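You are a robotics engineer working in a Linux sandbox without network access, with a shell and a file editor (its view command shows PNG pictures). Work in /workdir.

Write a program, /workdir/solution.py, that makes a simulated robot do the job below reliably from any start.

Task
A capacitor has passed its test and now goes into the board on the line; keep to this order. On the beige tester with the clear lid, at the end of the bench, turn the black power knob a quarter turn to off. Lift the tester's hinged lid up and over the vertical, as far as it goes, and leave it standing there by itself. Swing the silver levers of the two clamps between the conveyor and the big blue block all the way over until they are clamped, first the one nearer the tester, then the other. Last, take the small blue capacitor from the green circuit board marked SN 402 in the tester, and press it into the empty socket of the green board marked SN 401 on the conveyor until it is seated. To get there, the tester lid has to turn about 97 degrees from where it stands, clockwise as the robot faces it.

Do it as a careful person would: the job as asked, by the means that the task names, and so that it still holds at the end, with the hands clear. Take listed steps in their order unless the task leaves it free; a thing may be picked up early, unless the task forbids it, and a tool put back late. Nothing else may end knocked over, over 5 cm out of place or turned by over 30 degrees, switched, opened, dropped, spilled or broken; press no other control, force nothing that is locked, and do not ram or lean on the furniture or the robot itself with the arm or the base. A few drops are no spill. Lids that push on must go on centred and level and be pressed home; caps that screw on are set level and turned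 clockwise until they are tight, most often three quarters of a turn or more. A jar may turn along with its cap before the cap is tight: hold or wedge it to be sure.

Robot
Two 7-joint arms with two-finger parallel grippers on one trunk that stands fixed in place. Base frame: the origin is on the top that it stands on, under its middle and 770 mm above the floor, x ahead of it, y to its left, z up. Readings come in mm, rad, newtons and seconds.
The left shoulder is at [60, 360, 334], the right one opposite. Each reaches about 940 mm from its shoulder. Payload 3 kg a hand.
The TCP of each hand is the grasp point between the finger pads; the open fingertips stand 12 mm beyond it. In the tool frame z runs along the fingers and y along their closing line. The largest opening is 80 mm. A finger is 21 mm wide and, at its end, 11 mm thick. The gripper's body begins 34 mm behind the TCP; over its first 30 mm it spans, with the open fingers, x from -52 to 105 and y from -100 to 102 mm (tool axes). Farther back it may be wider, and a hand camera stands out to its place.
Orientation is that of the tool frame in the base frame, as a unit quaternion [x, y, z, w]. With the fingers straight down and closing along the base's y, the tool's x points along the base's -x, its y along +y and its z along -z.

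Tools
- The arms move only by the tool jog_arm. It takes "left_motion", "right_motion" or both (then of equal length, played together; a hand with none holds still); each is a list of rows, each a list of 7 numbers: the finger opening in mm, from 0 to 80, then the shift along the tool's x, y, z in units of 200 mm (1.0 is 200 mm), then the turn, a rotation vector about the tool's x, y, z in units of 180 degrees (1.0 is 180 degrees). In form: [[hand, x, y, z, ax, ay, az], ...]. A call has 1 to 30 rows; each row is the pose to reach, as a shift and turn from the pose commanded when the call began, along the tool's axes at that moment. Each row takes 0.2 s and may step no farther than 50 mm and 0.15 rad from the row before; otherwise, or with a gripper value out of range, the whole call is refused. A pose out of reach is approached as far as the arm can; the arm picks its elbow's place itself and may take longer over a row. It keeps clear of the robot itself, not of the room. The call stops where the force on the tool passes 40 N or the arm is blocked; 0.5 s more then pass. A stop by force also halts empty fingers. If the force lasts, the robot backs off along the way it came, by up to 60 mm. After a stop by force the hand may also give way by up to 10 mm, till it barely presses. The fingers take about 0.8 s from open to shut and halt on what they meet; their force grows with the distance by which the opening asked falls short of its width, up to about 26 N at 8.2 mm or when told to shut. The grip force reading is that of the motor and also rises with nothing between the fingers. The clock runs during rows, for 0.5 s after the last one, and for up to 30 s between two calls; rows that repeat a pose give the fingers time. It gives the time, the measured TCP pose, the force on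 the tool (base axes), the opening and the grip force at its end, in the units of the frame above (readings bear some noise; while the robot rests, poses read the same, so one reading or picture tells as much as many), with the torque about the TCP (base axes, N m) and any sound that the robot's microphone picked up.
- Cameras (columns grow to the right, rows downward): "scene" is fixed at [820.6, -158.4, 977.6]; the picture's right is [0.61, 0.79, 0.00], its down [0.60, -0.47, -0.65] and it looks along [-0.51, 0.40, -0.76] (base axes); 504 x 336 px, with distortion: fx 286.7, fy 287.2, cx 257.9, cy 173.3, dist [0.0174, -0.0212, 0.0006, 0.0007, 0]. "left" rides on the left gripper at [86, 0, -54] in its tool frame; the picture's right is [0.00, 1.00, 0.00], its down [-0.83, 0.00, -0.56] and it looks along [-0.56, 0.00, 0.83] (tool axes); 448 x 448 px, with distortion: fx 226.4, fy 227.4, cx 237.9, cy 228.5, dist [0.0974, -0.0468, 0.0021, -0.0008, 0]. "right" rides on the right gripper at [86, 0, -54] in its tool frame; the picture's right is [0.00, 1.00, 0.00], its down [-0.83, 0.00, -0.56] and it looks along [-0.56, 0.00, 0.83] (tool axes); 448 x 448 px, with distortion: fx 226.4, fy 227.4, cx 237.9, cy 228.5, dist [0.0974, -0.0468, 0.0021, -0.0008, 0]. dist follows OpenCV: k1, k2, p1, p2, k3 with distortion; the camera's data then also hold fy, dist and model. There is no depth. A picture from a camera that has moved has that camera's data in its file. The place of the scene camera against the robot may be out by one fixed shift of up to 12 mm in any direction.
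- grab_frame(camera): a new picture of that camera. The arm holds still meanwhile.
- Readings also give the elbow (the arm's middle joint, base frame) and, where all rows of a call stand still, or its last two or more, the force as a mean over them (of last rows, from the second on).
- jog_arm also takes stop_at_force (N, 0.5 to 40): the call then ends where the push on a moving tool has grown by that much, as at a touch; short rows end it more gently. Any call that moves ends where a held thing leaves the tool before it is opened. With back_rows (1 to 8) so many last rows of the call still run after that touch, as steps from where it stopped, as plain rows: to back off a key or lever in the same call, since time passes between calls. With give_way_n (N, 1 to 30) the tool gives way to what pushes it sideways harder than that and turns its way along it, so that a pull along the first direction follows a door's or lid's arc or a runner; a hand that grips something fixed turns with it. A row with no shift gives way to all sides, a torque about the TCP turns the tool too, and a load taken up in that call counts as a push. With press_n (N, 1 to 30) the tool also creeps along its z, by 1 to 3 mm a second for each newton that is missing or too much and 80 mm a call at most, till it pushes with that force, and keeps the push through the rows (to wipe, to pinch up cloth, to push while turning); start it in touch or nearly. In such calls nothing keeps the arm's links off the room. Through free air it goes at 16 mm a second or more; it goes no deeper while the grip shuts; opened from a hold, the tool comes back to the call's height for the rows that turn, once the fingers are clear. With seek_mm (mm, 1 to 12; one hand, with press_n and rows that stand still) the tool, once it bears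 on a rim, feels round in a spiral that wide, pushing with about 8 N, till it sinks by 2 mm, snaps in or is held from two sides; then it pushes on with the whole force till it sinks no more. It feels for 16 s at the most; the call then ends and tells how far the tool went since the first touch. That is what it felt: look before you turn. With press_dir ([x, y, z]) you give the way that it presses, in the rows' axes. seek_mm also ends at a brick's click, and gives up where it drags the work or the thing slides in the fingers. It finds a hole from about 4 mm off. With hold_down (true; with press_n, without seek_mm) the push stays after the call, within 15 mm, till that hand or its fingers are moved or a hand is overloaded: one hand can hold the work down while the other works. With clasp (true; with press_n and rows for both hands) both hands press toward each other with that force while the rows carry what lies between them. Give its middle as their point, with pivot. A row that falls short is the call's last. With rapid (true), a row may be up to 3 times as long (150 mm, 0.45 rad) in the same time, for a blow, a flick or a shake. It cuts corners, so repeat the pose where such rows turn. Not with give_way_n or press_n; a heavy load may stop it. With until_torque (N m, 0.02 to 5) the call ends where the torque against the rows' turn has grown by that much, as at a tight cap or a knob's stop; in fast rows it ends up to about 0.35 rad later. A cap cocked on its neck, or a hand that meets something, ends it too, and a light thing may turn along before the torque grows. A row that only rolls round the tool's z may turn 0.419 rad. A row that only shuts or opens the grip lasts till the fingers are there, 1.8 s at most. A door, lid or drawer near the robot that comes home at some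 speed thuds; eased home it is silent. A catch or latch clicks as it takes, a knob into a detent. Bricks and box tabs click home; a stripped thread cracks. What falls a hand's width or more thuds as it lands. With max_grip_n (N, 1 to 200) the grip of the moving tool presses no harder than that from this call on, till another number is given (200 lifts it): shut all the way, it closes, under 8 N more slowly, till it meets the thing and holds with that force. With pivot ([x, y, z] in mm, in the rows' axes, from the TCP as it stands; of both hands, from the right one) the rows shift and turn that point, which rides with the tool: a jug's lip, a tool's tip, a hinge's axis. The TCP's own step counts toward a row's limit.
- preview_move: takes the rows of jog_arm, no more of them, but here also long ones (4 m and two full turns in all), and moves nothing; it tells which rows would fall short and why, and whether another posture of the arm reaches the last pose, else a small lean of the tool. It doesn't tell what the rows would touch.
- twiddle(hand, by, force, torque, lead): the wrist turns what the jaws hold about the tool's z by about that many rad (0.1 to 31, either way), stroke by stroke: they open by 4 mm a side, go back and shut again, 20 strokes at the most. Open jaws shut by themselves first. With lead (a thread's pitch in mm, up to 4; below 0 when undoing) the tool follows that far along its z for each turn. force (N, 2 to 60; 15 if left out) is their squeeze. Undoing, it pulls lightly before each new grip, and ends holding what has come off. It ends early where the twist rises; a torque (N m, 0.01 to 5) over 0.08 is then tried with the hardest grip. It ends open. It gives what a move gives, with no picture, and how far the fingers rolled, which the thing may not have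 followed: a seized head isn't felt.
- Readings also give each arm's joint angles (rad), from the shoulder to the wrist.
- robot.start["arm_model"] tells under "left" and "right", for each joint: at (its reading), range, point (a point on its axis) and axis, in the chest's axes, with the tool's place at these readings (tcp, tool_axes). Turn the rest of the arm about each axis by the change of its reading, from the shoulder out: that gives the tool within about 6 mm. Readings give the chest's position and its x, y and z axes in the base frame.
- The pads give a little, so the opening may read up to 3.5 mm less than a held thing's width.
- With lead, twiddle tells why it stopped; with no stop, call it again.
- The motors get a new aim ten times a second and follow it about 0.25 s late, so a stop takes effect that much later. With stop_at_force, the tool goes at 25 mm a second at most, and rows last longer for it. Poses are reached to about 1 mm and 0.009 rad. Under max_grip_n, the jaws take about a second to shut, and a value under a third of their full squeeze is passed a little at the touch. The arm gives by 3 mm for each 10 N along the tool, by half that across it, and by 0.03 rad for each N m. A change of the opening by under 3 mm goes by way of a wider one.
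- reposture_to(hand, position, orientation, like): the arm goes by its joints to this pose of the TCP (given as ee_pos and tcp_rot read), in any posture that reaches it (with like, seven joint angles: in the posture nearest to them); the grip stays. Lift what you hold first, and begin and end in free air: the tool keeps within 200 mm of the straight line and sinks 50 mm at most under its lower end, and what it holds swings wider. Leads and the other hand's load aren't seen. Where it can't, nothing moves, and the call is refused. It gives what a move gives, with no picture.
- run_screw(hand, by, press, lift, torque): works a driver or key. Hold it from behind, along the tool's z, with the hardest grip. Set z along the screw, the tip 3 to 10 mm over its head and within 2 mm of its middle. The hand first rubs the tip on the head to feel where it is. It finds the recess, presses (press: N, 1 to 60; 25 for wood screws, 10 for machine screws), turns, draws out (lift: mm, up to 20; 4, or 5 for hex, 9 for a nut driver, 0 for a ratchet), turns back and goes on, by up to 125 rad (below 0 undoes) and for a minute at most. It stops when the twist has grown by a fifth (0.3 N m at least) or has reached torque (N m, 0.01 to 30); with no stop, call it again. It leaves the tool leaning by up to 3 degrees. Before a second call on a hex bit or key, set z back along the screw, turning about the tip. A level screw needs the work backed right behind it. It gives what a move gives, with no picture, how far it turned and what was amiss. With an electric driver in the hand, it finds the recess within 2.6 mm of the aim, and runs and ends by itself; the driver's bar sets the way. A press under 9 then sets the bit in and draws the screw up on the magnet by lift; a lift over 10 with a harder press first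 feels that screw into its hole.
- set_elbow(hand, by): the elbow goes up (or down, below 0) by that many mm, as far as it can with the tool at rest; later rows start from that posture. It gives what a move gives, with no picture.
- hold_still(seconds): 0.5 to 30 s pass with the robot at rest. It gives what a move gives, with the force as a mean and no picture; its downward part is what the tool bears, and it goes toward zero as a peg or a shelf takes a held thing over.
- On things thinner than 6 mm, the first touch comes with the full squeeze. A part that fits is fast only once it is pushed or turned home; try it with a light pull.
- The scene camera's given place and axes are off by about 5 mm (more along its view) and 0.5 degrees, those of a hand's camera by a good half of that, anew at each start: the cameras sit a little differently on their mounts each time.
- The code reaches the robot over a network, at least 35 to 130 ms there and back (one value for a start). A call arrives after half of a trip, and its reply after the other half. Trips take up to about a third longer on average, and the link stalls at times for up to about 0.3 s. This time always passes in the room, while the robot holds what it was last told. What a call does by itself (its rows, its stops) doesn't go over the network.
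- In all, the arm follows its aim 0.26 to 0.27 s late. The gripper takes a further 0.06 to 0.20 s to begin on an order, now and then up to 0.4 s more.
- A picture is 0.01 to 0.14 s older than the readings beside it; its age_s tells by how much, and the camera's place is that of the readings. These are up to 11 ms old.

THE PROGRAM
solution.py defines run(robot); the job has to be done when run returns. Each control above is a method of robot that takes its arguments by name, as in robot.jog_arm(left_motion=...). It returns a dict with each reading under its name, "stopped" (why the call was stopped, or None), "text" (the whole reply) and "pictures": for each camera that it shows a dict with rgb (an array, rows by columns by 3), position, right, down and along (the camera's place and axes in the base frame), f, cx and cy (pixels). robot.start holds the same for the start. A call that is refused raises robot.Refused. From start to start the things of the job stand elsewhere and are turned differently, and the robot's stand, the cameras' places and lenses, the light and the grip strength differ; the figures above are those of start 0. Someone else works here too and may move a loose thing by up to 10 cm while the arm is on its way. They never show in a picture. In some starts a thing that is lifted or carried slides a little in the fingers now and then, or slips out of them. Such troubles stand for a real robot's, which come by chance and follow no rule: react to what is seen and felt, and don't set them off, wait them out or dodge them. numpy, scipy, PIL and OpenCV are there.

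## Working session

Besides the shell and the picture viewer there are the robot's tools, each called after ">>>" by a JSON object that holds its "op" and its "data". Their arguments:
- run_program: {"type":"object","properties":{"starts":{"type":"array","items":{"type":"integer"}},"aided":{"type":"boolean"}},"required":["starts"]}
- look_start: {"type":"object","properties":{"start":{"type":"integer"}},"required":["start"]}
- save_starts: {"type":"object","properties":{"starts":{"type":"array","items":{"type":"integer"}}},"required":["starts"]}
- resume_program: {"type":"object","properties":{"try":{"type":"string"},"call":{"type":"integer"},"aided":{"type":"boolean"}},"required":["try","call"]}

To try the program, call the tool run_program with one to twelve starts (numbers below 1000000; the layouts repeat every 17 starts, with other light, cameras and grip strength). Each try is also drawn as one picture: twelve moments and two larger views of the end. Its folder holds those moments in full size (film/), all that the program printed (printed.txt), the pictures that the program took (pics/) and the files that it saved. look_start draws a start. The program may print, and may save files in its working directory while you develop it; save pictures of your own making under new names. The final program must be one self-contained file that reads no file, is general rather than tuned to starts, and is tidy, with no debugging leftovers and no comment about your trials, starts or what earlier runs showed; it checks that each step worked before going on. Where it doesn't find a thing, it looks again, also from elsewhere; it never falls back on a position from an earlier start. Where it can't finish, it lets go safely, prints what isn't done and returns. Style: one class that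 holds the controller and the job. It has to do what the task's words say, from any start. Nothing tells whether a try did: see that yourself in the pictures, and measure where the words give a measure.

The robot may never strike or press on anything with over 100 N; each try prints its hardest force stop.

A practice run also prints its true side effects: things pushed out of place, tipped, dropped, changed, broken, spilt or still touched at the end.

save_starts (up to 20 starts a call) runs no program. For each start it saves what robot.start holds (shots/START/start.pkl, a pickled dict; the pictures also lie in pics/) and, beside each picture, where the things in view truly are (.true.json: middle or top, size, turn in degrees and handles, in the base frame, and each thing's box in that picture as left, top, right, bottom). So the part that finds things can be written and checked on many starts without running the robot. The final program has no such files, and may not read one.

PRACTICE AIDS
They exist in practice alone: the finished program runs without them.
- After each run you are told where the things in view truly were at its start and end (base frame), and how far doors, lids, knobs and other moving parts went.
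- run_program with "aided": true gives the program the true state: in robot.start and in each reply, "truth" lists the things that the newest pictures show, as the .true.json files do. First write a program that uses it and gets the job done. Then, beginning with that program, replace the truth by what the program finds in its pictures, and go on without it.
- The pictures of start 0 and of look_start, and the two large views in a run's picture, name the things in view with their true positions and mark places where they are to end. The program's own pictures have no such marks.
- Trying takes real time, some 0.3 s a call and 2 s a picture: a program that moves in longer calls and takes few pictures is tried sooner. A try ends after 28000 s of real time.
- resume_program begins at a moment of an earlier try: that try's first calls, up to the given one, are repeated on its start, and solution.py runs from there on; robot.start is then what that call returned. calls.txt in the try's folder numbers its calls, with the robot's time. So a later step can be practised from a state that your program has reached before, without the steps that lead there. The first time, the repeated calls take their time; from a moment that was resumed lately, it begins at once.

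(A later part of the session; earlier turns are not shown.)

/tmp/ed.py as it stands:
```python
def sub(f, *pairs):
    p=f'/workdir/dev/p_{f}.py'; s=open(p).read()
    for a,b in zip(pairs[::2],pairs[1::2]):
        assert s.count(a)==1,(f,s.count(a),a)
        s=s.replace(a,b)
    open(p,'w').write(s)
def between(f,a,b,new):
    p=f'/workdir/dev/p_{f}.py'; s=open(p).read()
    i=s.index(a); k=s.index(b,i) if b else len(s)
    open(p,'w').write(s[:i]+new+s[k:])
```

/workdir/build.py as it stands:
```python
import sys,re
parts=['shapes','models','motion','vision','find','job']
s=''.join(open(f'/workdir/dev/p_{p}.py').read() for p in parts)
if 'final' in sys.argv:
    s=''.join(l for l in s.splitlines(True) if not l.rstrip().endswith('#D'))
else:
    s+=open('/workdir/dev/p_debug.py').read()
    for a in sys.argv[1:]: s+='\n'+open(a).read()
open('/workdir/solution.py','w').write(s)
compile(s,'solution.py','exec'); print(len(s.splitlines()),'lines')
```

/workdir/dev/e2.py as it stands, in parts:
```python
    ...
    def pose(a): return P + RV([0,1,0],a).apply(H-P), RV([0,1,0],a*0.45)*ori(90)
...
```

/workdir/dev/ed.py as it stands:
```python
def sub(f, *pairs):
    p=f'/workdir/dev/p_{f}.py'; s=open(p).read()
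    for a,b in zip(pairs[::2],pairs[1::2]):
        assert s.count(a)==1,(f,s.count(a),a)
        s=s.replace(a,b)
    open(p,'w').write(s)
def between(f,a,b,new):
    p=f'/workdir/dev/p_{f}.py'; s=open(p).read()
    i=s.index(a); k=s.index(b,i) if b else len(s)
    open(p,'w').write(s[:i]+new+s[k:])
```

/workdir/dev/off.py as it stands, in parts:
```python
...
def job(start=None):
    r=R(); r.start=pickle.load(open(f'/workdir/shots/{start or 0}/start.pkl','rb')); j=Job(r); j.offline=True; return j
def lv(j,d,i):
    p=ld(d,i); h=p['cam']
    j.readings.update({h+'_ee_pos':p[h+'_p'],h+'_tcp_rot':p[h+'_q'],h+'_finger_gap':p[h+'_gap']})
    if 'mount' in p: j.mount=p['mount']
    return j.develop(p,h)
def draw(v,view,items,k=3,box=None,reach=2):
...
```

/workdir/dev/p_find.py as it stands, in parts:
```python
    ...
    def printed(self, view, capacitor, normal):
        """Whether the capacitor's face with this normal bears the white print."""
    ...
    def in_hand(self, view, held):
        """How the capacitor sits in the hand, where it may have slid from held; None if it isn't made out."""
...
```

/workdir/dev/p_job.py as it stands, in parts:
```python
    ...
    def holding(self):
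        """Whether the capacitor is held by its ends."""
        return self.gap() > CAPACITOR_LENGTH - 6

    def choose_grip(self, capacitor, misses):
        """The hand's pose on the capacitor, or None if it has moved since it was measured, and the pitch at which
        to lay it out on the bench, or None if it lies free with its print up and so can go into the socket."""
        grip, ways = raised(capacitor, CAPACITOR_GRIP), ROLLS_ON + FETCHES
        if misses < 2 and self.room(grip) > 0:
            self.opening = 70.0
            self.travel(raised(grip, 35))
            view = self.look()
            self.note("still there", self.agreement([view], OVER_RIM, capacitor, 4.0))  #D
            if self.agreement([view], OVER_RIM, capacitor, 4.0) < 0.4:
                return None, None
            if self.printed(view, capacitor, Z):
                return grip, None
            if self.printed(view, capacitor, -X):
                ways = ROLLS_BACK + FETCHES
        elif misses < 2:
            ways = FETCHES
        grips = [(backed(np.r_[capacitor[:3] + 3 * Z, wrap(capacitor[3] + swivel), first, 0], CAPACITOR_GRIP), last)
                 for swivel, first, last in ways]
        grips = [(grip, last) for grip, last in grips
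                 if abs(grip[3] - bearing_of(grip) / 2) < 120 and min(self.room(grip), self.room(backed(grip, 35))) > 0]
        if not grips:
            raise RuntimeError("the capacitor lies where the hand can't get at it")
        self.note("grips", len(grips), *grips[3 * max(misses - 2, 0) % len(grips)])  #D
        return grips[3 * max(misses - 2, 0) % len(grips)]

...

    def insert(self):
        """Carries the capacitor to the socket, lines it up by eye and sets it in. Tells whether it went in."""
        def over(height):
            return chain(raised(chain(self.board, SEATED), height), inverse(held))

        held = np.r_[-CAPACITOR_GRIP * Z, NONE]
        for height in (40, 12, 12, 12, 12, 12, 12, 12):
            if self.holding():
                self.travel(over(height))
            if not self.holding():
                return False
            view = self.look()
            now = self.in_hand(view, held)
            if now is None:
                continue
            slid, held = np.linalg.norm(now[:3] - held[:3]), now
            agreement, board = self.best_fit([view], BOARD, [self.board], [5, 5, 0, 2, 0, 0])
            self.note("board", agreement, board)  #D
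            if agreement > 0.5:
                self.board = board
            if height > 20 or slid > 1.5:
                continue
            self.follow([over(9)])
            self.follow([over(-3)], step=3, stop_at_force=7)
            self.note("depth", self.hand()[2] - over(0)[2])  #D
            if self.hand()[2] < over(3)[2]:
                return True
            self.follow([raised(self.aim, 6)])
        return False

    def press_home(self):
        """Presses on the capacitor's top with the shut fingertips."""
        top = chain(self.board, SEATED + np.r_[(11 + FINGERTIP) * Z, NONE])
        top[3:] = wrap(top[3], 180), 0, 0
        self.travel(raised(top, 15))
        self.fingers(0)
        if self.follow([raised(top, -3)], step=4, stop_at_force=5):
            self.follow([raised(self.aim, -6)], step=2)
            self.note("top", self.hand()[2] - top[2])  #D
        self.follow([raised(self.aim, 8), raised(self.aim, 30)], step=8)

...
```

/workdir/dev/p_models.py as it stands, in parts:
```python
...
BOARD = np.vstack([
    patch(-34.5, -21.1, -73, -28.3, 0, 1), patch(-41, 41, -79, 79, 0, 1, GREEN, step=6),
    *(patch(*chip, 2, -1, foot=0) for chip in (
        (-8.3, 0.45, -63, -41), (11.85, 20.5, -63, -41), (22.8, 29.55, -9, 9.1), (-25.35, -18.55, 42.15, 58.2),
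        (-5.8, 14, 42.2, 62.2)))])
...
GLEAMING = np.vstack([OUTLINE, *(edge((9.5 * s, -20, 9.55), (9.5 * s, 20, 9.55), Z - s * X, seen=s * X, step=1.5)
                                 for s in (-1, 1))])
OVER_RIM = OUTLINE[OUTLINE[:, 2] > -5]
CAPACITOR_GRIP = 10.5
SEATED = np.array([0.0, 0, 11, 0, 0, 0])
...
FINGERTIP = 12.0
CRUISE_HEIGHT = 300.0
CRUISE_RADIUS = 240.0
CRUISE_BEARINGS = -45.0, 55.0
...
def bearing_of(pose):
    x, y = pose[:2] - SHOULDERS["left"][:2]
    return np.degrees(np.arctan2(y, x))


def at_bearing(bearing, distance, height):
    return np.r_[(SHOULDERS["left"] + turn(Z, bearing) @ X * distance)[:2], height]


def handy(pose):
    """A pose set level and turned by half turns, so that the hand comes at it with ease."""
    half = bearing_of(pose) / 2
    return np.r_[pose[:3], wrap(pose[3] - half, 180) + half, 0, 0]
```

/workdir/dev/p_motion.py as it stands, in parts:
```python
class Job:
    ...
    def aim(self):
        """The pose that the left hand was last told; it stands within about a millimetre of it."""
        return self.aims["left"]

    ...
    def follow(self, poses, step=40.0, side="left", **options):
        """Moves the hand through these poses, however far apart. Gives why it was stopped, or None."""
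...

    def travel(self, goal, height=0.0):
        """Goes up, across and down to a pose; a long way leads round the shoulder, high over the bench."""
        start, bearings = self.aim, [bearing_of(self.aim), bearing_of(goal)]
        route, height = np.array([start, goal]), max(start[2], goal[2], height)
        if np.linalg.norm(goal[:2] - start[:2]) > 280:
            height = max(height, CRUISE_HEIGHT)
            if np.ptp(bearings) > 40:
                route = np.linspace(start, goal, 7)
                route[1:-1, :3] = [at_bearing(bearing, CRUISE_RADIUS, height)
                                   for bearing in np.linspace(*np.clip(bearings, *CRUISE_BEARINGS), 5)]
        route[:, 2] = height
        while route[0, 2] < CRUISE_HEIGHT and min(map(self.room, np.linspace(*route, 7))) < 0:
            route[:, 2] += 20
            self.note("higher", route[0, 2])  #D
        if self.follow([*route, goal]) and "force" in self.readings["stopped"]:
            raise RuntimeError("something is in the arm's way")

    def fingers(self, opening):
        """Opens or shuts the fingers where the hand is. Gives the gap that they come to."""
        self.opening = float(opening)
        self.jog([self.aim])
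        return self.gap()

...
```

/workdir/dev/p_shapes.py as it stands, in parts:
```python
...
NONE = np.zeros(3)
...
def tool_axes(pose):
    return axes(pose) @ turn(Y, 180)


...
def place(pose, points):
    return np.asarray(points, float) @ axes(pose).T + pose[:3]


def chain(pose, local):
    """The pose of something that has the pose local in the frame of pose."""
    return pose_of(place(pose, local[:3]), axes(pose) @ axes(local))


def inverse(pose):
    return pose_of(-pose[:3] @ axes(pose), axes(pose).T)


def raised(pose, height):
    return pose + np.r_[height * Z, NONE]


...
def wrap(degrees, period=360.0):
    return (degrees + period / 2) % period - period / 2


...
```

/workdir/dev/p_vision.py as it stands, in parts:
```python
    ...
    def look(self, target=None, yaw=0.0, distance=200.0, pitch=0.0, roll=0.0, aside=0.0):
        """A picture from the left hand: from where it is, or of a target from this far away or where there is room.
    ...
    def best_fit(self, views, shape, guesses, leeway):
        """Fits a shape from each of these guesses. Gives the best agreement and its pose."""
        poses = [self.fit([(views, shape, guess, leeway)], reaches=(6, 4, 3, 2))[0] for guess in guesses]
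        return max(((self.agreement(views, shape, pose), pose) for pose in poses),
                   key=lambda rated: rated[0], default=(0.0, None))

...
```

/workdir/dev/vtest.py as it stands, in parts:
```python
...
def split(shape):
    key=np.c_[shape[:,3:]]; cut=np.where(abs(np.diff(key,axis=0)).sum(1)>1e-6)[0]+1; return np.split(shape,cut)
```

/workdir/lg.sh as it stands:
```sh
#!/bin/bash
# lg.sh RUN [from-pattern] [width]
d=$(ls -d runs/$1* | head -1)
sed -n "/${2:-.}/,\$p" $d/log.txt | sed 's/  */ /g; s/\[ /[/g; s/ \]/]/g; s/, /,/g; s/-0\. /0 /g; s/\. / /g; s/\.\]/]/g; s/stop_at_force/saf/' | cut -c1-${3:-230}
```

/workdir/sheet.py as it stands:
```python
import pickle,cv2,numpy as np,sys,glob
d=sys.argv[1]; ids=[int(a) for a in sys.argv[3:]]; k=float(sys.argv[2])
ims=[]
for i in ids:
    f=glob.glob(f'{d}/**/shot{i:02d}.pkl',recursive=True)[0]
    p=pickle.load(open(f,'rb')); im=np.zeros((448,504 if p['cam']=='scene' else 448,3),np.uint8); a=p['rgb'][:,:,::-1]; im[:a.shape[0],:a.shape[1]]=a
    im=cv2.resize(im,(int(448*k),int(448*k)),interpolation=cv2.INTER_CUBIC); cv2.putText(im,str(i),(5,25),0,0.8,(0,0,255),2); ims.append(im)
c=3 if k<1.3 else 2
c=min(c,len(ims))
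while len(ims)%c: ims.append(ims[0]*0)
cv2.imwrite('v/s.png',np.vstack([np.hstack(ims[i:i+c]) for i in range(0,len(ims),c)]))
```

```bash
cd /workdir; ./lg.sh 019_start36 "t=181.8" 200 | sed 's/ J .*//' | head -42; cat > /tmp/c.py <<'E'
exec(open('/workdir/dev/off.py').read())
j=job(0); ims=[]
for i,h in ((23,[2.14,-0.33,-10.49,-0.4,-0.62,0.63]),(25,[1.86,-0.34,-10.49,0.25,-0.5,1.]),(25,[15.44,2.69,-18.19,-0.67,-5.93,0.64]),(30,[-0.14,-0.18,-10.27,0.53,1.83,-0.49])):
    v=lv(j,'019_start36',i); ims.append(draw(j,dict(v,gap=80.),[(GLEAMING,chain(v['hand'],np.array(h)))],k=3,box=220))
cv2.imwrite('v/a.png',np.vstack([np.hstack(ims[:2]),np.hstack(ims[2:])]))
E
python3 /tmp/c.py
```

```text
 t=181.8 l 24 [286.6 299.3 302.2 1 -0.1 -0.3] e [-1.6 0.9 2.2 0 -0.1 -0.3] F [-0.9,-0.3,-0.4] T [-0.01,-0.05,-0.02] g 49.3 42.7
 t=185.6 l 16 [572.5 72.7 216.8 -0.3 0.1 -0] e [-0.8 -0.7 -1.4 -0.3 0.1 0] F [0.1,0.5,-0.1] T [-0.01,-0.02,0.02] g 48.9 41.8
shot 21
held 0.87 [1.94 -0.53 -10.37 -0.21 -0.82 0.95]
board 0.83 [573.13 73.01 156.75 -0.15 0.02 -0.02]
 t=187.6 l 5 [570.8 73.4 190 0.1 0.7 -0.8] e [-0.5 -0.3 -0.1 0.1 -0.2 0.2] F [0.5,0.0,-1.0] T [0.03,0.02,0.01] g 48.9 42.3
shot 22
held 1.0 [2.14 -0.33 -10.49 -0.4 -0.62 0.63]
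board 0.78 [573.24 73.34 156.75 -0.11 0.02 -0.02]
 t=189.2 l 3 [570.8 73.3 187.5 0.1 0.7 -0.8] e [-0.4 -0.5 0.2 -0.2 0 -0.2] F [0.0,0.0,-1.1] T [0.0,-0.02,0.0] g 48.9 42.2
 t=190.6 l 7 [570.8 73.5 183.9 0.1 0.8 -0.8] e [-0.4 -0.3 8.6 -0.2 0.2 -0.2] F [-0.1,0.7,1.0] T [0.02,0.03,0.02] g 48.9 42.6 {'saf': 7} stopped in row 4 (left hand): the force on the tool changed by a
depth 5.64
 t=191.8 l 3 [571 73.6 189.9 0.1 0.7 -0.8] e [0.2 0.1 0 0 -0.1 -0] F [0.3,0.0,0.2] T [0.04,0.05,0.01] g 48.9 42.1
 t=193.4 l 5 [571.1 74.2 190.6 0.6 0.5 -0.5] e [-0.1 0.4 0.3 0.3 -0.2 0.2] F [0.0,0.1,0.3] T [-0.01,-0.01,0.0] g 48.9 42.4
shot 23
held 1.0 [2.07 -0.13 -10.52 -0.49 -0.6 0.61]
board 0.74 [573.15 73.45 156.75 0 0.02 -0.02]
 t=194.9 l 3 [571.1 74.2 186.9 0.6 0.5 -0.5] e [-0.1 0.5 -0.4 0.1 -0.2 0.2] F [-0.3,-0.2,-0.1] T [0.0,0.0,-0.02] g 48.9 41.6
 t=196.2 l 6 [571.3 74 183 0.6 0.5 -0.3] e [0.1 0.3 7.7 0.1 -0.2 0.3] F [0.6,1.0,-0.9] T [0.02,-0.03,-0.02] g 48.9 41.7 {'saf': 7} stopped in row 4 (left hand): the force on the tool changed by as muc
depth 4.71
 t=197.4 l 3 [571.5 73.9 189.9 0.6 0.5 -0.3] e [0.2 -0.1 0.9 0 0 0] F [0.1,1.2,-1.1] T [0.03,-0.03,-0.01] g 48.9 41.7
 t=199.0 l 5 [570.9 73.4 190.9 0.6 0.8 -0.8] e [-0.3 -0.3 0.6 0.1 0.2 -0.2] F [-0.3,0.7,-1.5] T [0.02,0.01,0.03] g 48.9 41.9
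shot 24
held 0.75 [1.86 -0.34 -10.49 0.25 -0.5 1]
held 0.82 [15.44 2.69 -18.19 -0.67 -5.93 0.64]
board 0.2 [573.5 77.15 156.75 0.5 0.02 -0.02]
 t=202.6 l 5 [559.5 71.3 199.8 0.7 5.7 -0.7] e [-0.2 0.5 0.3 0.1 -0.2 -0.1] F [-0.4,1.1,-0.9] T [-0.02,-0.01,-0.01] g 48.9 41.8
shot 25
held 0.78 [15.39 2.47 -18.26 -0.85 -6.71 0.52]
held 0.78 [15.39 2.47 -18.26 -0.85 -6.71 0.52]
board 0.21 [575.35 71.12 156.75 -0.81 0.02 -0.02]
 t=205.7 l 3 [560.4 70.8 197 1.1 6.8 -0.9] e [0.3 -0.1 0.3 0.3 0 -0.4] F [-0.9,0.5,-1.1] T [0.01,0.0,0.0] g 48.9 41.6
 t=207.6 l 7 [559.9 69.7 185 0.5 7.1 -0.5] e [-0.2 -1.2 0.3 -0.2 0.4 -0.1] F [0.4,-0.3,-1.6] T [-0.01,0.01,-0.03] g 48.9 42.6 {'saf': 7}
depth -2.71
 t=208.8 l 1 [559.8 69.7 185 0.5 7.1 -0.5] e [-0.2 -0.9 0.2 -0.2 0.3 -0.1] F [0.4,0.0,0.0] T [-0.01,0.03,-0.02] g 65.7 0.0
 t=210.2 l 4 [563.3 70.7 214.7 0.5 7.1 -0.5] e [-0.3 -0.2 0.1 -0.2 0.3 -0.1] F [-0.7,-0.5,-1.0] T [0.0,0.03,0.0] g 65.7 0.1
 t=212.0 l 6 [572.8 73.8 207.8 0.1 0 0.2] e [-0.4 0.3 2.1 0.1 0 0.2] F [0.4,0.5,-0.1] T [-0.02,0.01,0.01] g 65.7 0.0
 t=213.4 l 1 [572.8 73.8 207.8 0.1 0 0.2] e [-0.3 0.2 1.5 0.1 0 0.2] F [1.2,-0.7,-0.5] T [-0.02,-0.01,0.01] g 0.0 33.2
 t=214.9 l 7 [573.2 73.8 196 0.1 0.1 0.2] e [0 0.3 8.3 0.1 0.1 0.2] F [-0.1,-0.2,1.6] T [0.03,0.0,-0.05] g 0.0 34.2 {'saf': 5} stopped in row 5 (left hand): the force on the tool changed by as much as
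 t=216.5 l 5 [574.1 73.5 195.7 0.1 0.1 0] e [0.9 -0.3 5.7 0 0 -0.2] F [-1.5,1.3,11.7] T [-0.05,0.11,-0.04] g 0.0 33.3
top 4.95
 t=218.2 l 6 [572.5 73.6 220 0.1 0 0.2] e [-0.7 -0.2 0 0 -0.1 -0] F [-0.7,-0.1,-0.7] T [0.0,-0.02,-0.03] g 0.0 33.8
```

View /workdir/v/a.png

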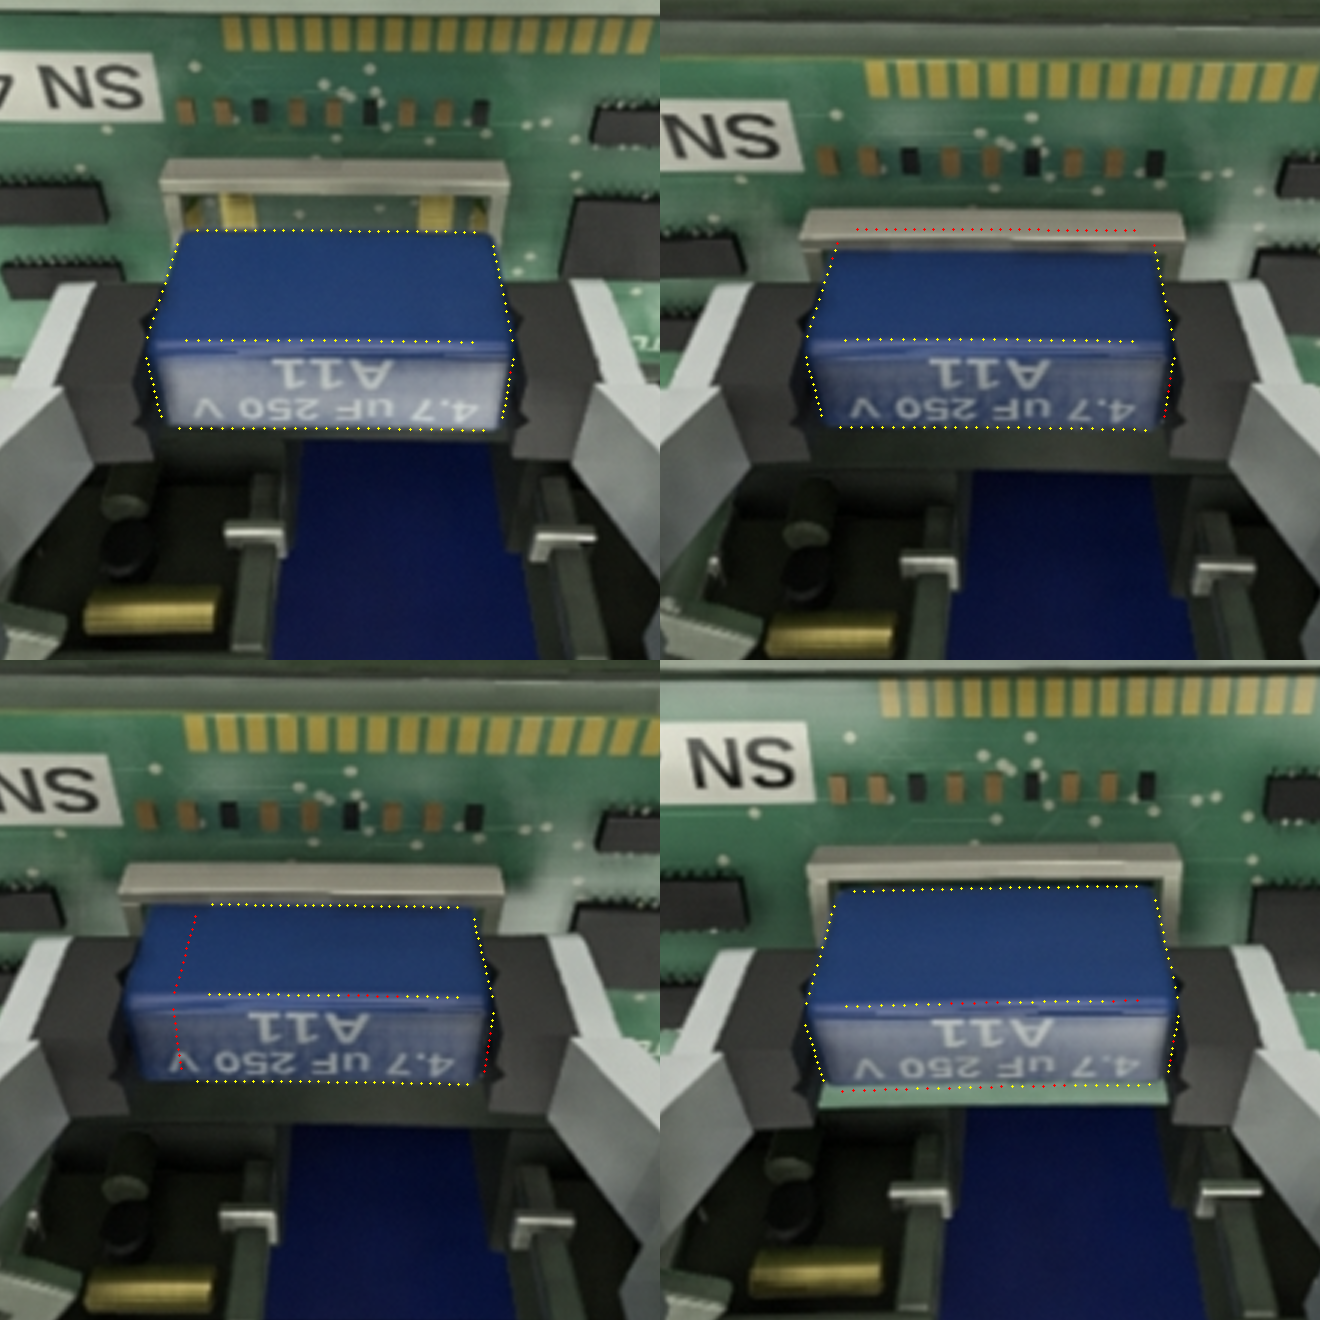

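```bash
cd /workdir; python3 sheet.py runs/019_start36 1.0 22 23 24 25 26 27 28 29 30; cat > /tmp/c.py <<'E'
exec(open('/workdir/dev/off.py').read())
j=job(0)
for run,ids in (('019_start36',range(21,34)),('015_start24',range(21,27)),('015_start31',range(20,29))):
  print(run); base=None
  for i in ids:
    v=lv(j,run,i)
    if base is None: base=np.array([float(x) for x in [l for l in open(f'runs/{run}/log.txt') if l.startswith('BOARD')][0].split('[')[1].split(']')[0].split()])
    a,p=j.best_fit([v],BOARD,[base+[dx,0,dz,0,0,0] for dz in (0,4,8,14,20,30,40) for dx in (0,-12)],[10,10,10,5,10,10])
    print(i,v['hand'].round(1),round(a,2),(p-base).round(1))
E
python3 /tmp/c.py
```

```text
019_start36
21 [572.5  72.7 216.8  -0.3   0.1  -0. ] 0.84 [-0.3 -0.4  0.2 -0.  -0.3  0.1]
22 [570.8  73.4 190.    0.1   0.7  -0.8] 0.79 [-0.2 -0.1  0.3  0.  -0.3  0. ]
23 [571.1  74.2 190.6   0.6   0.5  -0.5] 0.8 [-0.3  0.   0.5  0.1 -1.   0. ]
24 [570.9  73.4 190.9   0.6   0.8  -0.8] 0.76 [-0.9 -0.4 12.6  0.2  1.6 -0.2]
25 [559.5  71.3 199.8   0.7   5.7  -0.7] 0.66 [-11.3  -1.   20.2   1.    1.3   1.4]
26 [575.3   9.1 279.  -24.5  -0.1   0. ] 0.94 [-13.5  -4.5   5.2   0.3   0.1   0.1]
27 [598.1  94.9 281.6   0.5  -0.1  -0.2] 0.94 [-13.6  -4.8   5.1   0.4   0.1   0.2]
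28 [560.   68.5 215.9  -0.3  -0.1  -0.2] 0.88 [-13.6  -4.6   5.4   0.3  -0.1   0.1]
29 [572.7  73.7 217.9  -0.3   0.2  -0. ] 0.7 [-1.3  0.2 40.1  0.2 -1.1 -0. ]
30 [573.2  73.8 190.1  -0.   -0.1   0.2] 0.44 [-8.4 -2.4 16.3  0.4 -0.7  0.5]
31 [589.9  11.4 269.  -25.3   0.3   0.2] 0.94 [ 1.2 -0.1 -0.   0.3  0.2 -0.1]
32 [615.9 100.2 277.   -0.2   0.2  -0. ] 0.94 [ 1.1 -0.3  0.2  0.5  0.1  0.4]Traceback (most recent call last):
  File "/tmp/c.py", line 6, in <module>
    v=lv(j,run,i)
  File "<string>", line 8, in lv
  File "/workdir/dev/cam.py", line 38, in ld
    def ld(d,i): return pickle.load(open(f'/workdir/runs/{d}/shot{i:02d}.pkl','rb'))
                                    ~~~~^^^^^^^^^^^^^^^^^^^^^^^^^^^^^^^^^^^^^^^^^^^
FileNotFoundError: [Errno 2] No such file or directory: '/workdir/runs/019_start36/shot33.pkl'
```

View /workdir/v/s.png

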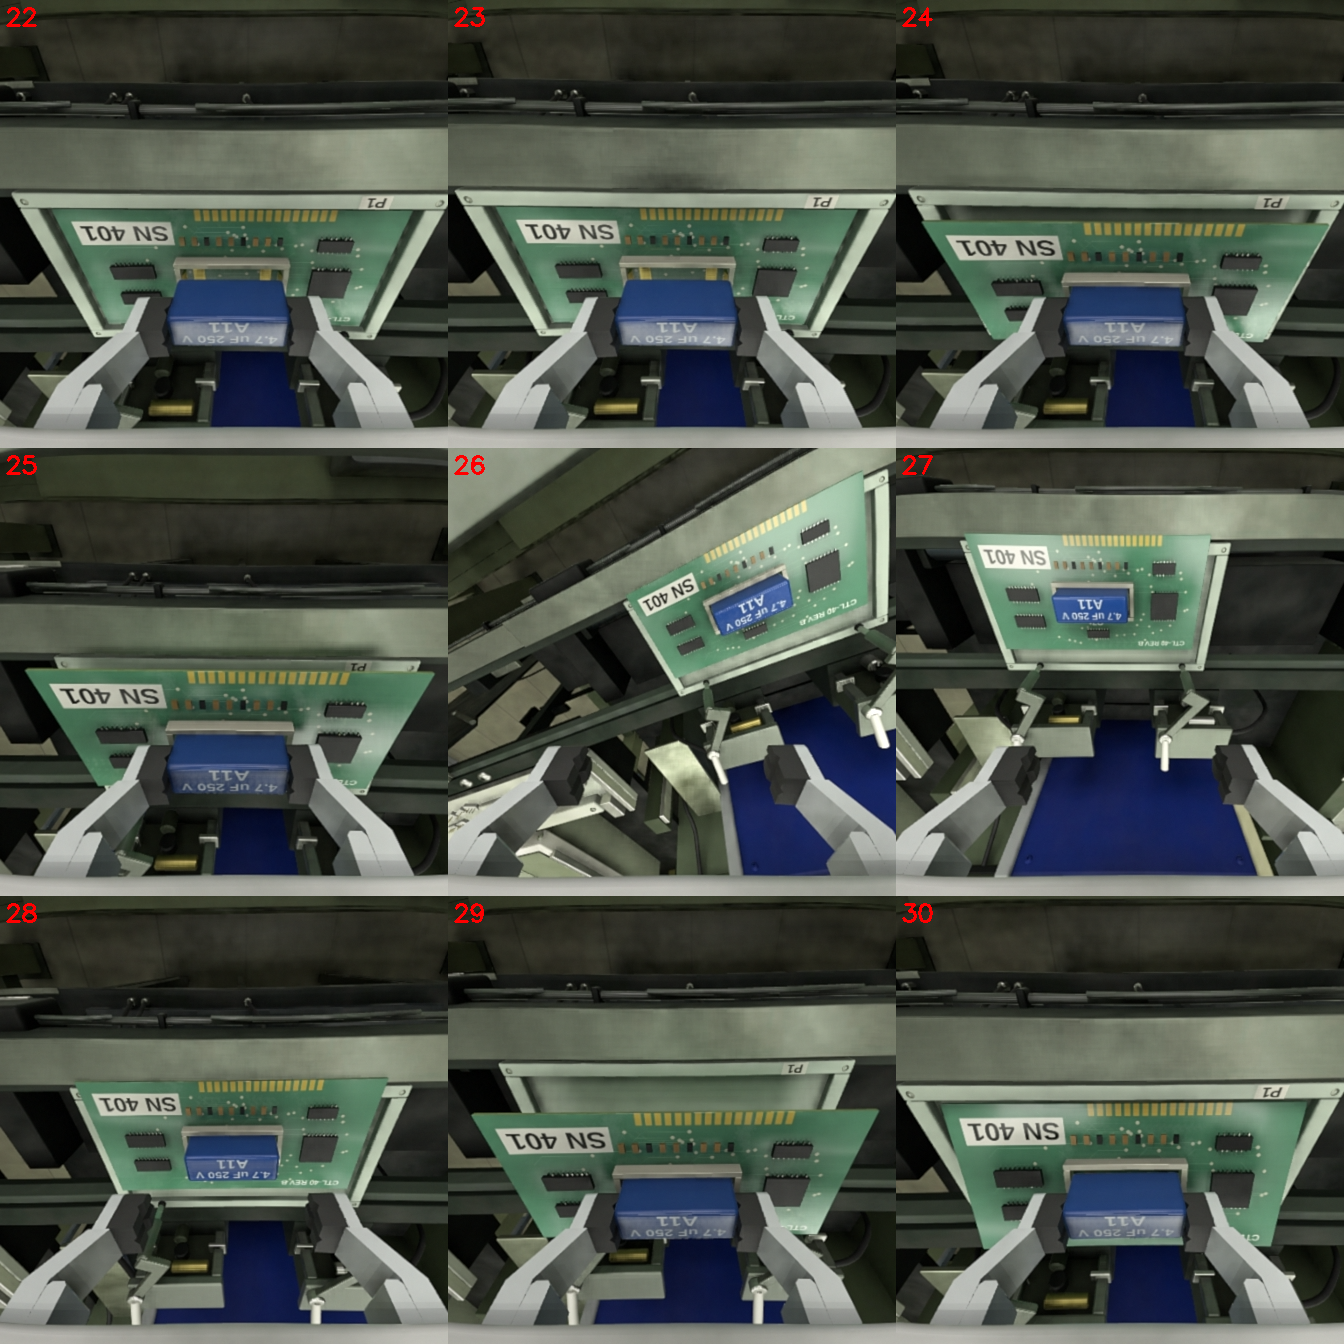

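```bash
cd /workdir; for d in runs/014* runs/015* runs/017* runs/019*; do echo "$d: $(sed -n '/== seating/,$p' $d/log.txt | grep -E -B1 "^depth|^top" | grep -v '^--' | sed 's/  */ /g; s/ J .*//' | sed -E 's/^ t=[0-9.]+ l ([0-9]+) .* e \[ ?([^ ]+) ([^ ]+) .* F (\[[^]]*\]) T.* g [0-9.]+ [0-9.]+ /\1 e \2 \3 F\4/; s/\{[^}]*\}//; s/stopped in row ([0-9]+) .left hand.: the force on the tool changed by as much as/STOP\1/' | cut -c1-260| tr '\n' '|')"; done | cut -c1-900
```

```text
runs/014_start18: 7 e 0.5 -0.4 F[-0.4, -0.2, 1.0] STOP6 was asked; the commanded pose now lies on the row's line, as far along as the tool got |depth 0.57|
runs/014_start19: 7 e 0.4 -0.7 F[-0.1, -0.6, 1.0] STOP6 was asked; the commanded pose now lies on the row's line, as far along as the tool got |depth 0.6|
runs/014_start20: 6 e 0.2 0.2 F[-0.3, -0.1, 1.2] STOP5 was asked; the commanded pose now lies on the row's line, as far along as the tool got |depth 0.02|
runs/014_start22: 
runs/014_start28: 7 e -0.1 -0.6 F[-0.9, 0.3, -1.2] STOP4 was asked; the commanded pose now lies on the row's line, as far along as the tool got |depth 5.56|6 e 0. -0.1 F[-0.7, 0.6, 1.2] STOP5 was asked; the commanded pose now lies on the row's line, as far along as the tool got |depth -0.09|
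runs/014_start33: 7 e 0.1 -0.6 F[-0.6, 0.3, 0.4] STOP6 was asked; the commanded pose now lies on the row's line, as far along as the tool got |depth -0.51|6 e 0.3 -0.4 F[0.6, -0.3, 1.1] STOP5 was asked; the commanded pose now lies on the row's line, as far along as the tool got |depth -0.07|
runs/015_start21: 
runs/015_start22: 7 e 0.1 -0.4 F[-0.6, -0.3, 0.5] STOP6 was asked; the commanded pose now lies on the row's line, as far along as the tool got |depth 0.7|5 e 0.5 -0.1 F[-4.1, 1.4, 13.9]|top 0.11|
runs/015_start23: 7 e 0.1 -0.2 F[0.1, 0.2, 1.7] STOP6 was asked; the commanded pose now lies on the row's line, as far along as the tool got |depth -0.31|5 e 0.5 -0.2 F[-4.2, 2.3, 12.8]|top -0.43|
runs/015_start24: 7 e -0.2 -1.4 F[0.2, -0.6, 0.6] STOP5 was asked; the commanded pose now lies on the row's line, as far along as the tool got |depth 5.82|7 e 0.1 0. F[-0.1, 1.1, -1.5] STOP5 was asked; the commanded pose now lies on the row's line, as far along as the tool got |depth 3.55|7 e -0.1 -0.6 F[0.2, 1.0, 1.0] STOP6 was asked; the commanded pose now lies on the row's line, as far along as the tool got |depth 2.09|5 e 0.3 -0.1 F[-1.1, 2.4, 12.7]|top 0.01|
runs/015_start25: 7 e 0.7 -0.9 F[-0.1, 0.5, 1.9] STOP7 was asked; the commanded pose now lies on the row's line, as far along as the tool got |depth 1.13|5 e 0.3 -0.2 F[-3.0, 2.3, 9.9]|top -0.65|
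runs/015_start26: 7 e 0.2 -0.2 F[0.3, 0.6, 1.1] STOP6 was asked; the commanded pose now lies on the row's line, as far along as the tool got |depth -0.22|5 e 0.5 -0.2 F[-1.5, 0.0, 11.8]|top -0.71|
runs/015_start27: 7 e 0.3 0.1 F[-0.3, 0.6, 0.8] STOP6 was asked; the commanded pose now lies on the row's line, as far along as the tool got |depth 0.2|5 e 0.5 -0.4 F[-1.1, 1.2, 13.5]|top -0.18|
runs/015_start29: 7 e -0.2 0.1 F[0.3, -0.2, 1.4] STOP4 was asked; the commanded pose now lies on the row's line, as far along as the tool got |depth 5.91|6 e -0.8 0.1 F[-0.7, -1.7, 1.0] STOP5 was asked; the commanded pose now lies on the row's line, as far along as the tool got |depth -0.02|5 e 0.4 -1.1 F[-1.5, 0.5, 10.6]|top 0.19|
runs/015_start30: 7 e 0.1 -0.3 F[-0.1, -0.1, 2.3] STOP7 was asked; the commanded pose now lies on the row's line, as far along as the tool got |depth 0.38|5 e 0.8 -0.5 F[-2.9, 1.3, 11.5]|top -0.22|
runs/015_start31: 6 e 0.4 0.1 F[-0.3, -0.7, -0.9] STOP4 was asked; the commanded pose now lies on the row's line, as far along as the tool got |depth 3.29|7 e 0.8 0.1 F[0.0, -0.4, 2.1] STOP4 was asked; the commanded pose now lies on the row's line, as far along as the tool got |depth 7.66|6 e 0.1 -0.1 F[-0.2, 0.6, 1.3] STOP6 was asked; the commanded pose now lies on the row's line, as far along as the tool got |depth 0.68|5 e 0.5 -0.4 F[0.5, 1.6, 12.0]|top -0.12|
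runs/017_start21: 7 e -0.5 -0.3 F[0.2, -0.6, 0.5] STOP6 was asked; the commanded pose now lies on the row's line, as far along as the tool got |depth 0.28|5 e 0.8 -0.4 F[-1.2, 1.7, 12.1]|top -0.13|
runs/017_start34: 7 e 0. 0.3 F[1.2, -0.8, 4.1] |depth -0.42|5 e 0.4 -0.6 F[-2.0, 0.2, 12.7]|top -0.27|
runs/017_start35: 6 e 0.3 -0.2 F[-0.6, -0.7, 0.4] STOP5 was asked; the commanded pose now lies on the row's line, as far along as the tool got |depth -0.12|5 e 0.8 -1.2 F[-0.8, -0.2, 12.3]|top 0.47|
runs/017_start36: 
runs/019_start36: 7 e -0.4 -0.3 F[-0.1, 0.7, 1.0] STOP4 was asked; the commanded pose now lies on the row's line, as far along as the tool got|depth 5.64|6 e 0.1 0.3 F[0.6, 1.0, -0.9] STOP4 was asked; the commanded pose now lies on the row's line, as far along as the tool got|depth 4.71|7 e -0.2 -1.2 F[0.4, -0.3, -1.6]|depth -2.71| t=216.5 l 5 [574.1 73.5 195.7 0.1 0.1 0. ] e [ 0.9 -0.3 5.7 -0. 0. -0.2] F [-1.5, 1.3, 11.7] T [-0.05, 0.11, -0.04] g 0.0 33.3|top 4.95|7 e 1.1 0.6 F[0.6, 0.2, 0.2] STOP6 was asked; the commanded pose now lies on the row's line, as far along as the tool got|depth 0.04| t=250.3 l 5 [574.2 72.7 190.7 0. -0.2 -0.1] e [ 1.1 -0.8 6.1 -0. 0. 0. ] F [-4.2, 3.8, 17.2] T [0.09, 0.15, -0.06] g 0.1 31.7|top -0.05|
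runs/019_start38: 7 e -0.5 0.1 F[0.8, -0.5, 1.6] STOP4 was asked; the commanded pose now lies on the row's line, as far along as the tool got|depth 5.54|6 e 1.3 0.5 F[1.1, 0.7, 1.3] STOP5 was asked; the commanded pose now lies on the row's line, as far along as the tool got|depth 0.29| t=213.3 l 5 [524.3 71.6 190.5 0. -0. -0.3] e [ 0.5 0.4 5.8 0. -0.5 -0.1] F [-2.5, -2.6, 12.5] T [0.11, 0.02, 0.02] g 0.0 24.8|top 0.13|
```

```bash
cd /workdir; cat > /tmp/c.py <<'E'
exec(open('/workdir/dev/off.py').read())
j=job(0); j.note=lambda *a:None
def num(l): return np.array([float(x) for x in l.split('[')[1].split(']')[0].split()])
O=[]
for d in sorted(glob.glob('runs/01[4579]*')):
    L=open(d+'/log.txt').read().splitlines()
    if 'done.' not in open(d+'/printed.txt').read(): continue
    base=num([l for l in L if l.startswith('BOARD')][0]); n=len(glob.glob(d+'/shot*.pkl'))
    vs=[lv(j,d[5:],i) for i in (n-2,n-1)]
    a,b=j.best_fit(vs,BOARD,[base],[5,5,5,3,2,2]); a2,c=j.best_fit(vs,OVER_RIM,[chain(b,SEATED)],[10,10,10,10,0,3])
    o=chain(inverse(b),c); O.append(o); print(d,round(a,2),round(a2,2),(b-base).round(1),o.round(1))
print(np.mean(O,0),np.std(O,0))
for d in ('runs/015_start24','runs/015_start31','runs/019_start36'):
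    L=open(d+'/log.txt').read().splitlines(); base=num([l for l in L if l.startswith('BOARD')][0]); held=np.r_[-CAPACITOR_GRIP*Z,NONE]
    for k,l in enumerate(L):
        if l.startswith('held') and L[k-1].startswith('shot'):
            v=lv(j,d[5:],int(L[k-1].split()[1]))
            a,c=j.best_fit([dict(v,gap=80.)],GLEAMING,[chain(v['hand'],raised(held,dz)) for dz in (0,-2.5,2.5)],[8,8,8,5,20,5]); held=chain(inverse(v['hand']),c)
            a2,b=j.best_fit([v],BOARD,[base,chain(c,inverse(SEATED))],[5,5,5,3,3,3])
            print(d[5:],L[k-1],round(a,2),round(a2,2),(b-base).round(1),chain(inverse(b),c).round(1))
E
python3 /tmp/c.py
```

```text
runs/014_start18 0.89 0.94 [-0.9 -0.   0.2 -0.   0.3  0. ] [ 0.1  0.1 10.4  0.5  0.   0.8]
runs/014_start19 0.91 0.87 [-1.9  0.6  0.5  0.2  0.4 -0.2] [-0.1 -0.  10.7  0.6  0.   1.6]
runs/014_start20 0.9 0.91 [-0.6  1.7  0.1 -0.3  0.2  0. ] [-0.6  0.3 11.   0.4  0.  -0.4]
runs/014_start28 0.94 0.95 [-1.9  0.3  0.1  0.   0.3 -0.1] [-0.8  0.1 10.4  0.6  0.   1.3]
runs/014_start33 0.93 0.88 [ 0.4  1.9  0.1 -0.   0.   0. ] [-0.2  0.1 10.4 -0.2 -0.  -0.6]
runs/015_start22 0.93 0.94 [ 0.1 -0.3  0.2 -0.1  0.2  0. ] [ 0.2  0.1 10.3  0.1 -0.  -0.1]
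runs/015_start23 0.92 0.97 [ 0.1 -2.6 -0.1 -0.1 -0.  -0.1] [ 0.   0.  10.1  0.1 -0.  -0. ]
runs/015_start24 0.9 1.0 [-1.  -2.   0.1 -0.   0.1 -0.1] [ 0.   0.  10.3  0.1  0.   0.3]
runs/015_start25 0.93 0.84 [ 1.3 -0.8  0.4  0.   0.2 -0. ] [ 0.6  0.1 10.8  0.6  0.   1. ]
runs/015_start26 0.94 0.97 [-0.3 -0.8  0.2 -0.1  0.4 -0. ] [-0.3  0.1 10.5  0.3  0.   0.4]
runs/015_start27 0.94 1.0 [-0.  -0.1  0.3  0.1  0.2 -0. ] [-0.4  0.  10.2 -0.  -0.  -0.4]
runs/015_start29 0.9 0.97 [-1.  -1.5  0.   0.2  0.2  0. ] [-0.7  0.2 10.2  0.1  0.   0.2]
runs/015_start30 0.94 0.9 [ 0.3  0.1  0.6 -0.1  0.4  0. ] [-0.2  0.1 10.7  0.5 -0.   1.1]
runs/015_start31 0.94 0.95 [ 0.1 -0.   0.2  0.4  0.3  0.1] [ 0.3  0.1 10.5 -0.5 -0.  -1.4]
runs/017_start21 0.92 0.91 [ 0.2  1.7  0.2 -0.   0.3  0. ] [-0.8  0.1 10.6  1.2  0.   2.2]
runs/017_start34 0.93 0.93 [-0.1 -0.5  0.5 -0.1  0.4  0. ] [-0.6  0.1 10.7  0.6  0.   1.1]
runs/017_start35 0.93 1.0 [ 0.2 -1.2 -0.2  0.3  0.   0. ] [-0.1  0.1 10.2  0.1  0.  -0. ]
runs/019_start36 0.94 0.92 [ 1.2 -0.2  0.   0.4  0.2  0.1] [ 0.3  0.1 10.5  0.3  0.   0.5]
runs/019_start38 0.92 0.89 [-0.3  2.   0.6 -0.   0.4 -0.2] [ 0.4 -0.1 10.8  0.6 -0.   0.9]
[-0.16  0.07 10.5   0.32  0.    0.44] [0.41 0.08 0.23 0.36 0.   0.84]
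015_start24 shot 22 0.93 0.83 [-0.3  0.   0.2  0.1 -0.3 -0.1] [ 3.   1.  52.2  0.3  0.1 -0.5]
015_start24 shot 23 1.0 0.69 [ 0.1 -0.3  0.4  0.  -0.5  0. ] [-0.3 -0.2 22.9 -0.4  8.  -0.3]
015_start24 shot 24 1.0 0.69 [-0.2 -0.   0.5  0.1 -0.4  0. ] [-0.5  0.5 23.2 -0.4  4.7  0.2]
015_start24 shot 25 0.77 0.66 [-2.3  1.5 11.1  0.7  2.9  0.9] [ 1.6 -0.5 11.8  0.2  5.2 -0. ]
015_start24 shot 26 0.77 0.61 [-4.6  0.9 13.3 -0.9  8.6 -0.9] [ 1.8 -1.3 12.2  0.8  1.2  1. ]
015_start31 shot 20 0.88 0.8 [-0.1 -0.1  0.4 -0.1 -0.1  0.1] [ 0.7 -0.9 52.6  0.4 -0.4  0.2]
015_start31 shot 21 0.98 0.74 [ 0.1 -0.   0.6 -0.  -1.1  0.1] [ 0.2  0.2 22.5  0.1  8.4  0.1]
015_start31 shot 22 0.77 0.26 [ 0.1 -0.2 10.7  0.8  7.6  0.7] [-0.5  0.6 12.6 -0.7  0.3 -0.5]
015_start31 shot 23 0.77 0.34 [-3.  -1.1 11.5  3.4  9.6  3.3] [-0.1  1.2 13.  -1.7  1.1 -1.1]
015_start31 shot 24 0.76 0.41 [-3.5 -0.6 12.9 -0.2  5.5 -0.1] [ 0.4 -0.4 13.7 -0.5  3.2 -0.2]
015_start31 shot 25 0.77 0.34 [ 0.8  3.6  1.6 -2.6 -0.2 -6.3] [-2.4 -5.8 22.6  3.5 10.2  6. ]
015_start31 shot 26 0.79 0.34 [-1.9 -0.3 11.5  1.3  6.8  1.3] [ 0.9  0.9 12.3 -1.7  0.4 -1.4]
015_start31 shot 27 0.99 0.35 [-0.8  3.6  0.8 -2.  -1.6 -6.5] [ 1.3 -7.2 21.4  1.  10.2  5.4]
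019_start36 shot 21 0.87 0.84 [-0.3 -0.4  0.2 -0.  -0.3  0.1] [ 1.7 -0.8 49.5 -0.5 -0.4  0.9]
019_start36 shot 22 1.0 0.79 [-0.2 -0.1  0.3  0.  -0.3  0. ] [-0.1 -0.4 22.5 -0.3  0.4 -0.2]
019_start36 shot 23 1.0 0.8 [-0.3  0.   0.5  0.1 -1.   0. ] [ 0.4  0.6 22.8  0.1  0.8  0.2]
019_start36 shot 24 0.75 0.76 [-0.9 -0.4 12.6  0.2  1.6 -0.2] [-0.1 -0.1 11.1  0.7 -1.3  0.4]
019_start36 shot 25 0.75 0.73 [-14.4  -2.7  21.7   0.3   7.1   0.1] [ 0.3 -0.2 10.7  0.1 -1.9 -0.1]
019_start36 shot 29 0.64 0.67 [-1.3  0.2 40.   0.1 -0.8 -0. ] [ 0.7 -0.  10.9  0.1  2.9 -0.4]
019_start36 shot 30 0.98 0.3 [-1.1  0.7  3.   0.7  1.6  0.5] [ 0.6 -0.4 19.6 -0.5 -0.1 -0.9]
```

```bash
cd /workdir; cat > /tmp/b.py <<'E'
exec(open('/workdir/dev/ed.py').read())
between('motion','    def travel(','    def fingers(','''    def reposture(self, goal):
        """Goes high over a pose by the joints, into the posture with the elbow up and the joints far from their ends."""
        self.follow([raised(self.aim, max(SWING_HEIGHT - self.aim[2], 0))])
        over, bearing = raised(goal, max(SWING_HEIGHT - goal[2], 0)), np.radians(bearing_of(goal))
        try:
            self.readings.update(self.robot.reposture_to(
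                hand="left", position=over[:3].tolist(), orientation=Rotation.from_matrix(tool_axes(over)).as_quat().tolist(),
                like=[-bearing, 0, 0, 2.2, 0, 1.2, np.radians(goal[3]) - bearing]))
        except self.robot.Refused as refusal:
            print("The arm keeps its posture:", refusal)
        self.aims["left"] = self.hand()
        self.jogged([over], "left", "REPOSTURE")  #D

    def route(self, goal, height):
        """The way up, across and down to a pose; a long one leads round the shoulder, over the bench."""
        start, bearings = self.aim, [bearing_of(self.aim), bearing_of(goal)]
        route, height = np.array([start, goal]), max(start[2], goal[2], height)
        if np.linalg.norm(goal[:2] - start[:2]) > LONG_WAY:
            height = max(height, CRUISE_HEIGHT)
            if np.ptp(bearings) > 40:
                route = np.linspace(start, goal, 7)
                route[1:-1, :3] = [at_bearing(bearing, CRUISE_RADIUS, height)
                                   for bearing in np.linspace(*np.clip(bearings, *CRUISE_BEARINGS), 5)]
        route[:, 2] = height
        while route[0, 2] < CRUISE_HEIGHT and min(map(self.room, np.linspace(*route, 7))) < 0:
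            route[:, 2] += 20
            self.note("higher", route[0, 2])  #D
        return [*route, goal]

    def travel(self, goal, height=0.0):
        """Goes to a pose through free air; with an empty hand and a long way, or where the arm falls short, by the joints."""
        for again in (False, True):
            if again or (self.opening > 0 and np.linalg.norm(goal[:2] - self.aim[:2]) > LONG_WAY):
                self.reposture(goal)
            stopped = self.follow(self.route(goal, height))
            if stopped and "force" in stopped:
                raise RuntimeError("something is in the arm's way")
            if stopped or np.linalg.norm(self.aim[:3] - goal[:3]) < 15:
                return

''')
sub('models','CRUISE_HEIGHT = 300.0\n','LONG_WAY = 280.0\nSWING_HEIGHT = 380.0\nCRUISE_HEIGHT = 300.0\n')
between('models','def handy(',None,'''def easy_yaw(pose):
    """The middle of the yaws that the hand can take at a place."""
    return bearing_of(pose) / 2 - 20


def handy(pose):
    """A pose set level and turned by half turns, so that the hand comes at it with ease."""
    return np.r_[pose[:3], wrap(pose[3] - easy_yaw(pose), 180) + easy_yaw(pose), 0, 0]
''')
sub('job','abs(grip[3] - bearing_of(grip) / 2) < 120','abs(grip[3] - easy_yaw(grip)) < 105')
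between('job','    def insert(self):','    def press_home(','''    def insert(self):
        """Carries the capacitor to the socket, lines it up by eye and pushes it in. Tells whether it went in."""
        def over(height):
            return chain(raised(chain(self.board, SEATED), height), inverse(held))

        held = np.r_[-CAPACITOR_GRIP * Z, NONE]
        for height in (40, 12, 12, 12, 12, 12, 12, 12):
            if self.holding():
                self.travel(over(height))
            if not self.holding():
                return False
            view = self.look()
            agreement, board = self.best_fit([view], BOARD, [self.board], [5, 5, 0, 2, 0, 0])
            self.note("board", agreement, board)  #D
            if agreement > 0.55:
                self.board = board
            if agreement > 0.55 or not self.came_along(view, height, agreement):
                now = self.in_hand(view, held)
                if now is None:
                    continue
                slid, held = np.linalg.norm(now[:3] - held[:3]), now
                if height > 20 or slid > 1.5:
                    continue
            self.follow([over(9)])
            if self.follow([over(-3)], step=3, stop_at_force=7) and self.hand()[2] > over(2)[2]:
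                self.note("touch", self.hand()[2] - over(0)[2])  #D
                self.follow([raised(self.aim, -6)], step=2)
            self.note("depth", self.hand()[2] - over(0)[2])  #D
            if self.hand()[2] < over(3)[2]:
                return True
            self.follow([raised(self.hand(), 6)])
        return False

    def came_along(self, view, height, agreement):
        """Whether the board is seen better at this height, hanging on the capacitor that is already in its socket."""
        self.note("hanging", *self.best_fit([view], BOARD, [raised(self.board, height)], [10, 10, 2, 5, 5, 5]))  #D
        return self.best_fit([view], BOARD, [raised(self.board, height)], [10, 10, 2, 5, 5, 5])[0] > max(agreement, 0.45)

''')
E
python3 /tmp/b.py; python3 build.py
```

```text
961 lines
```

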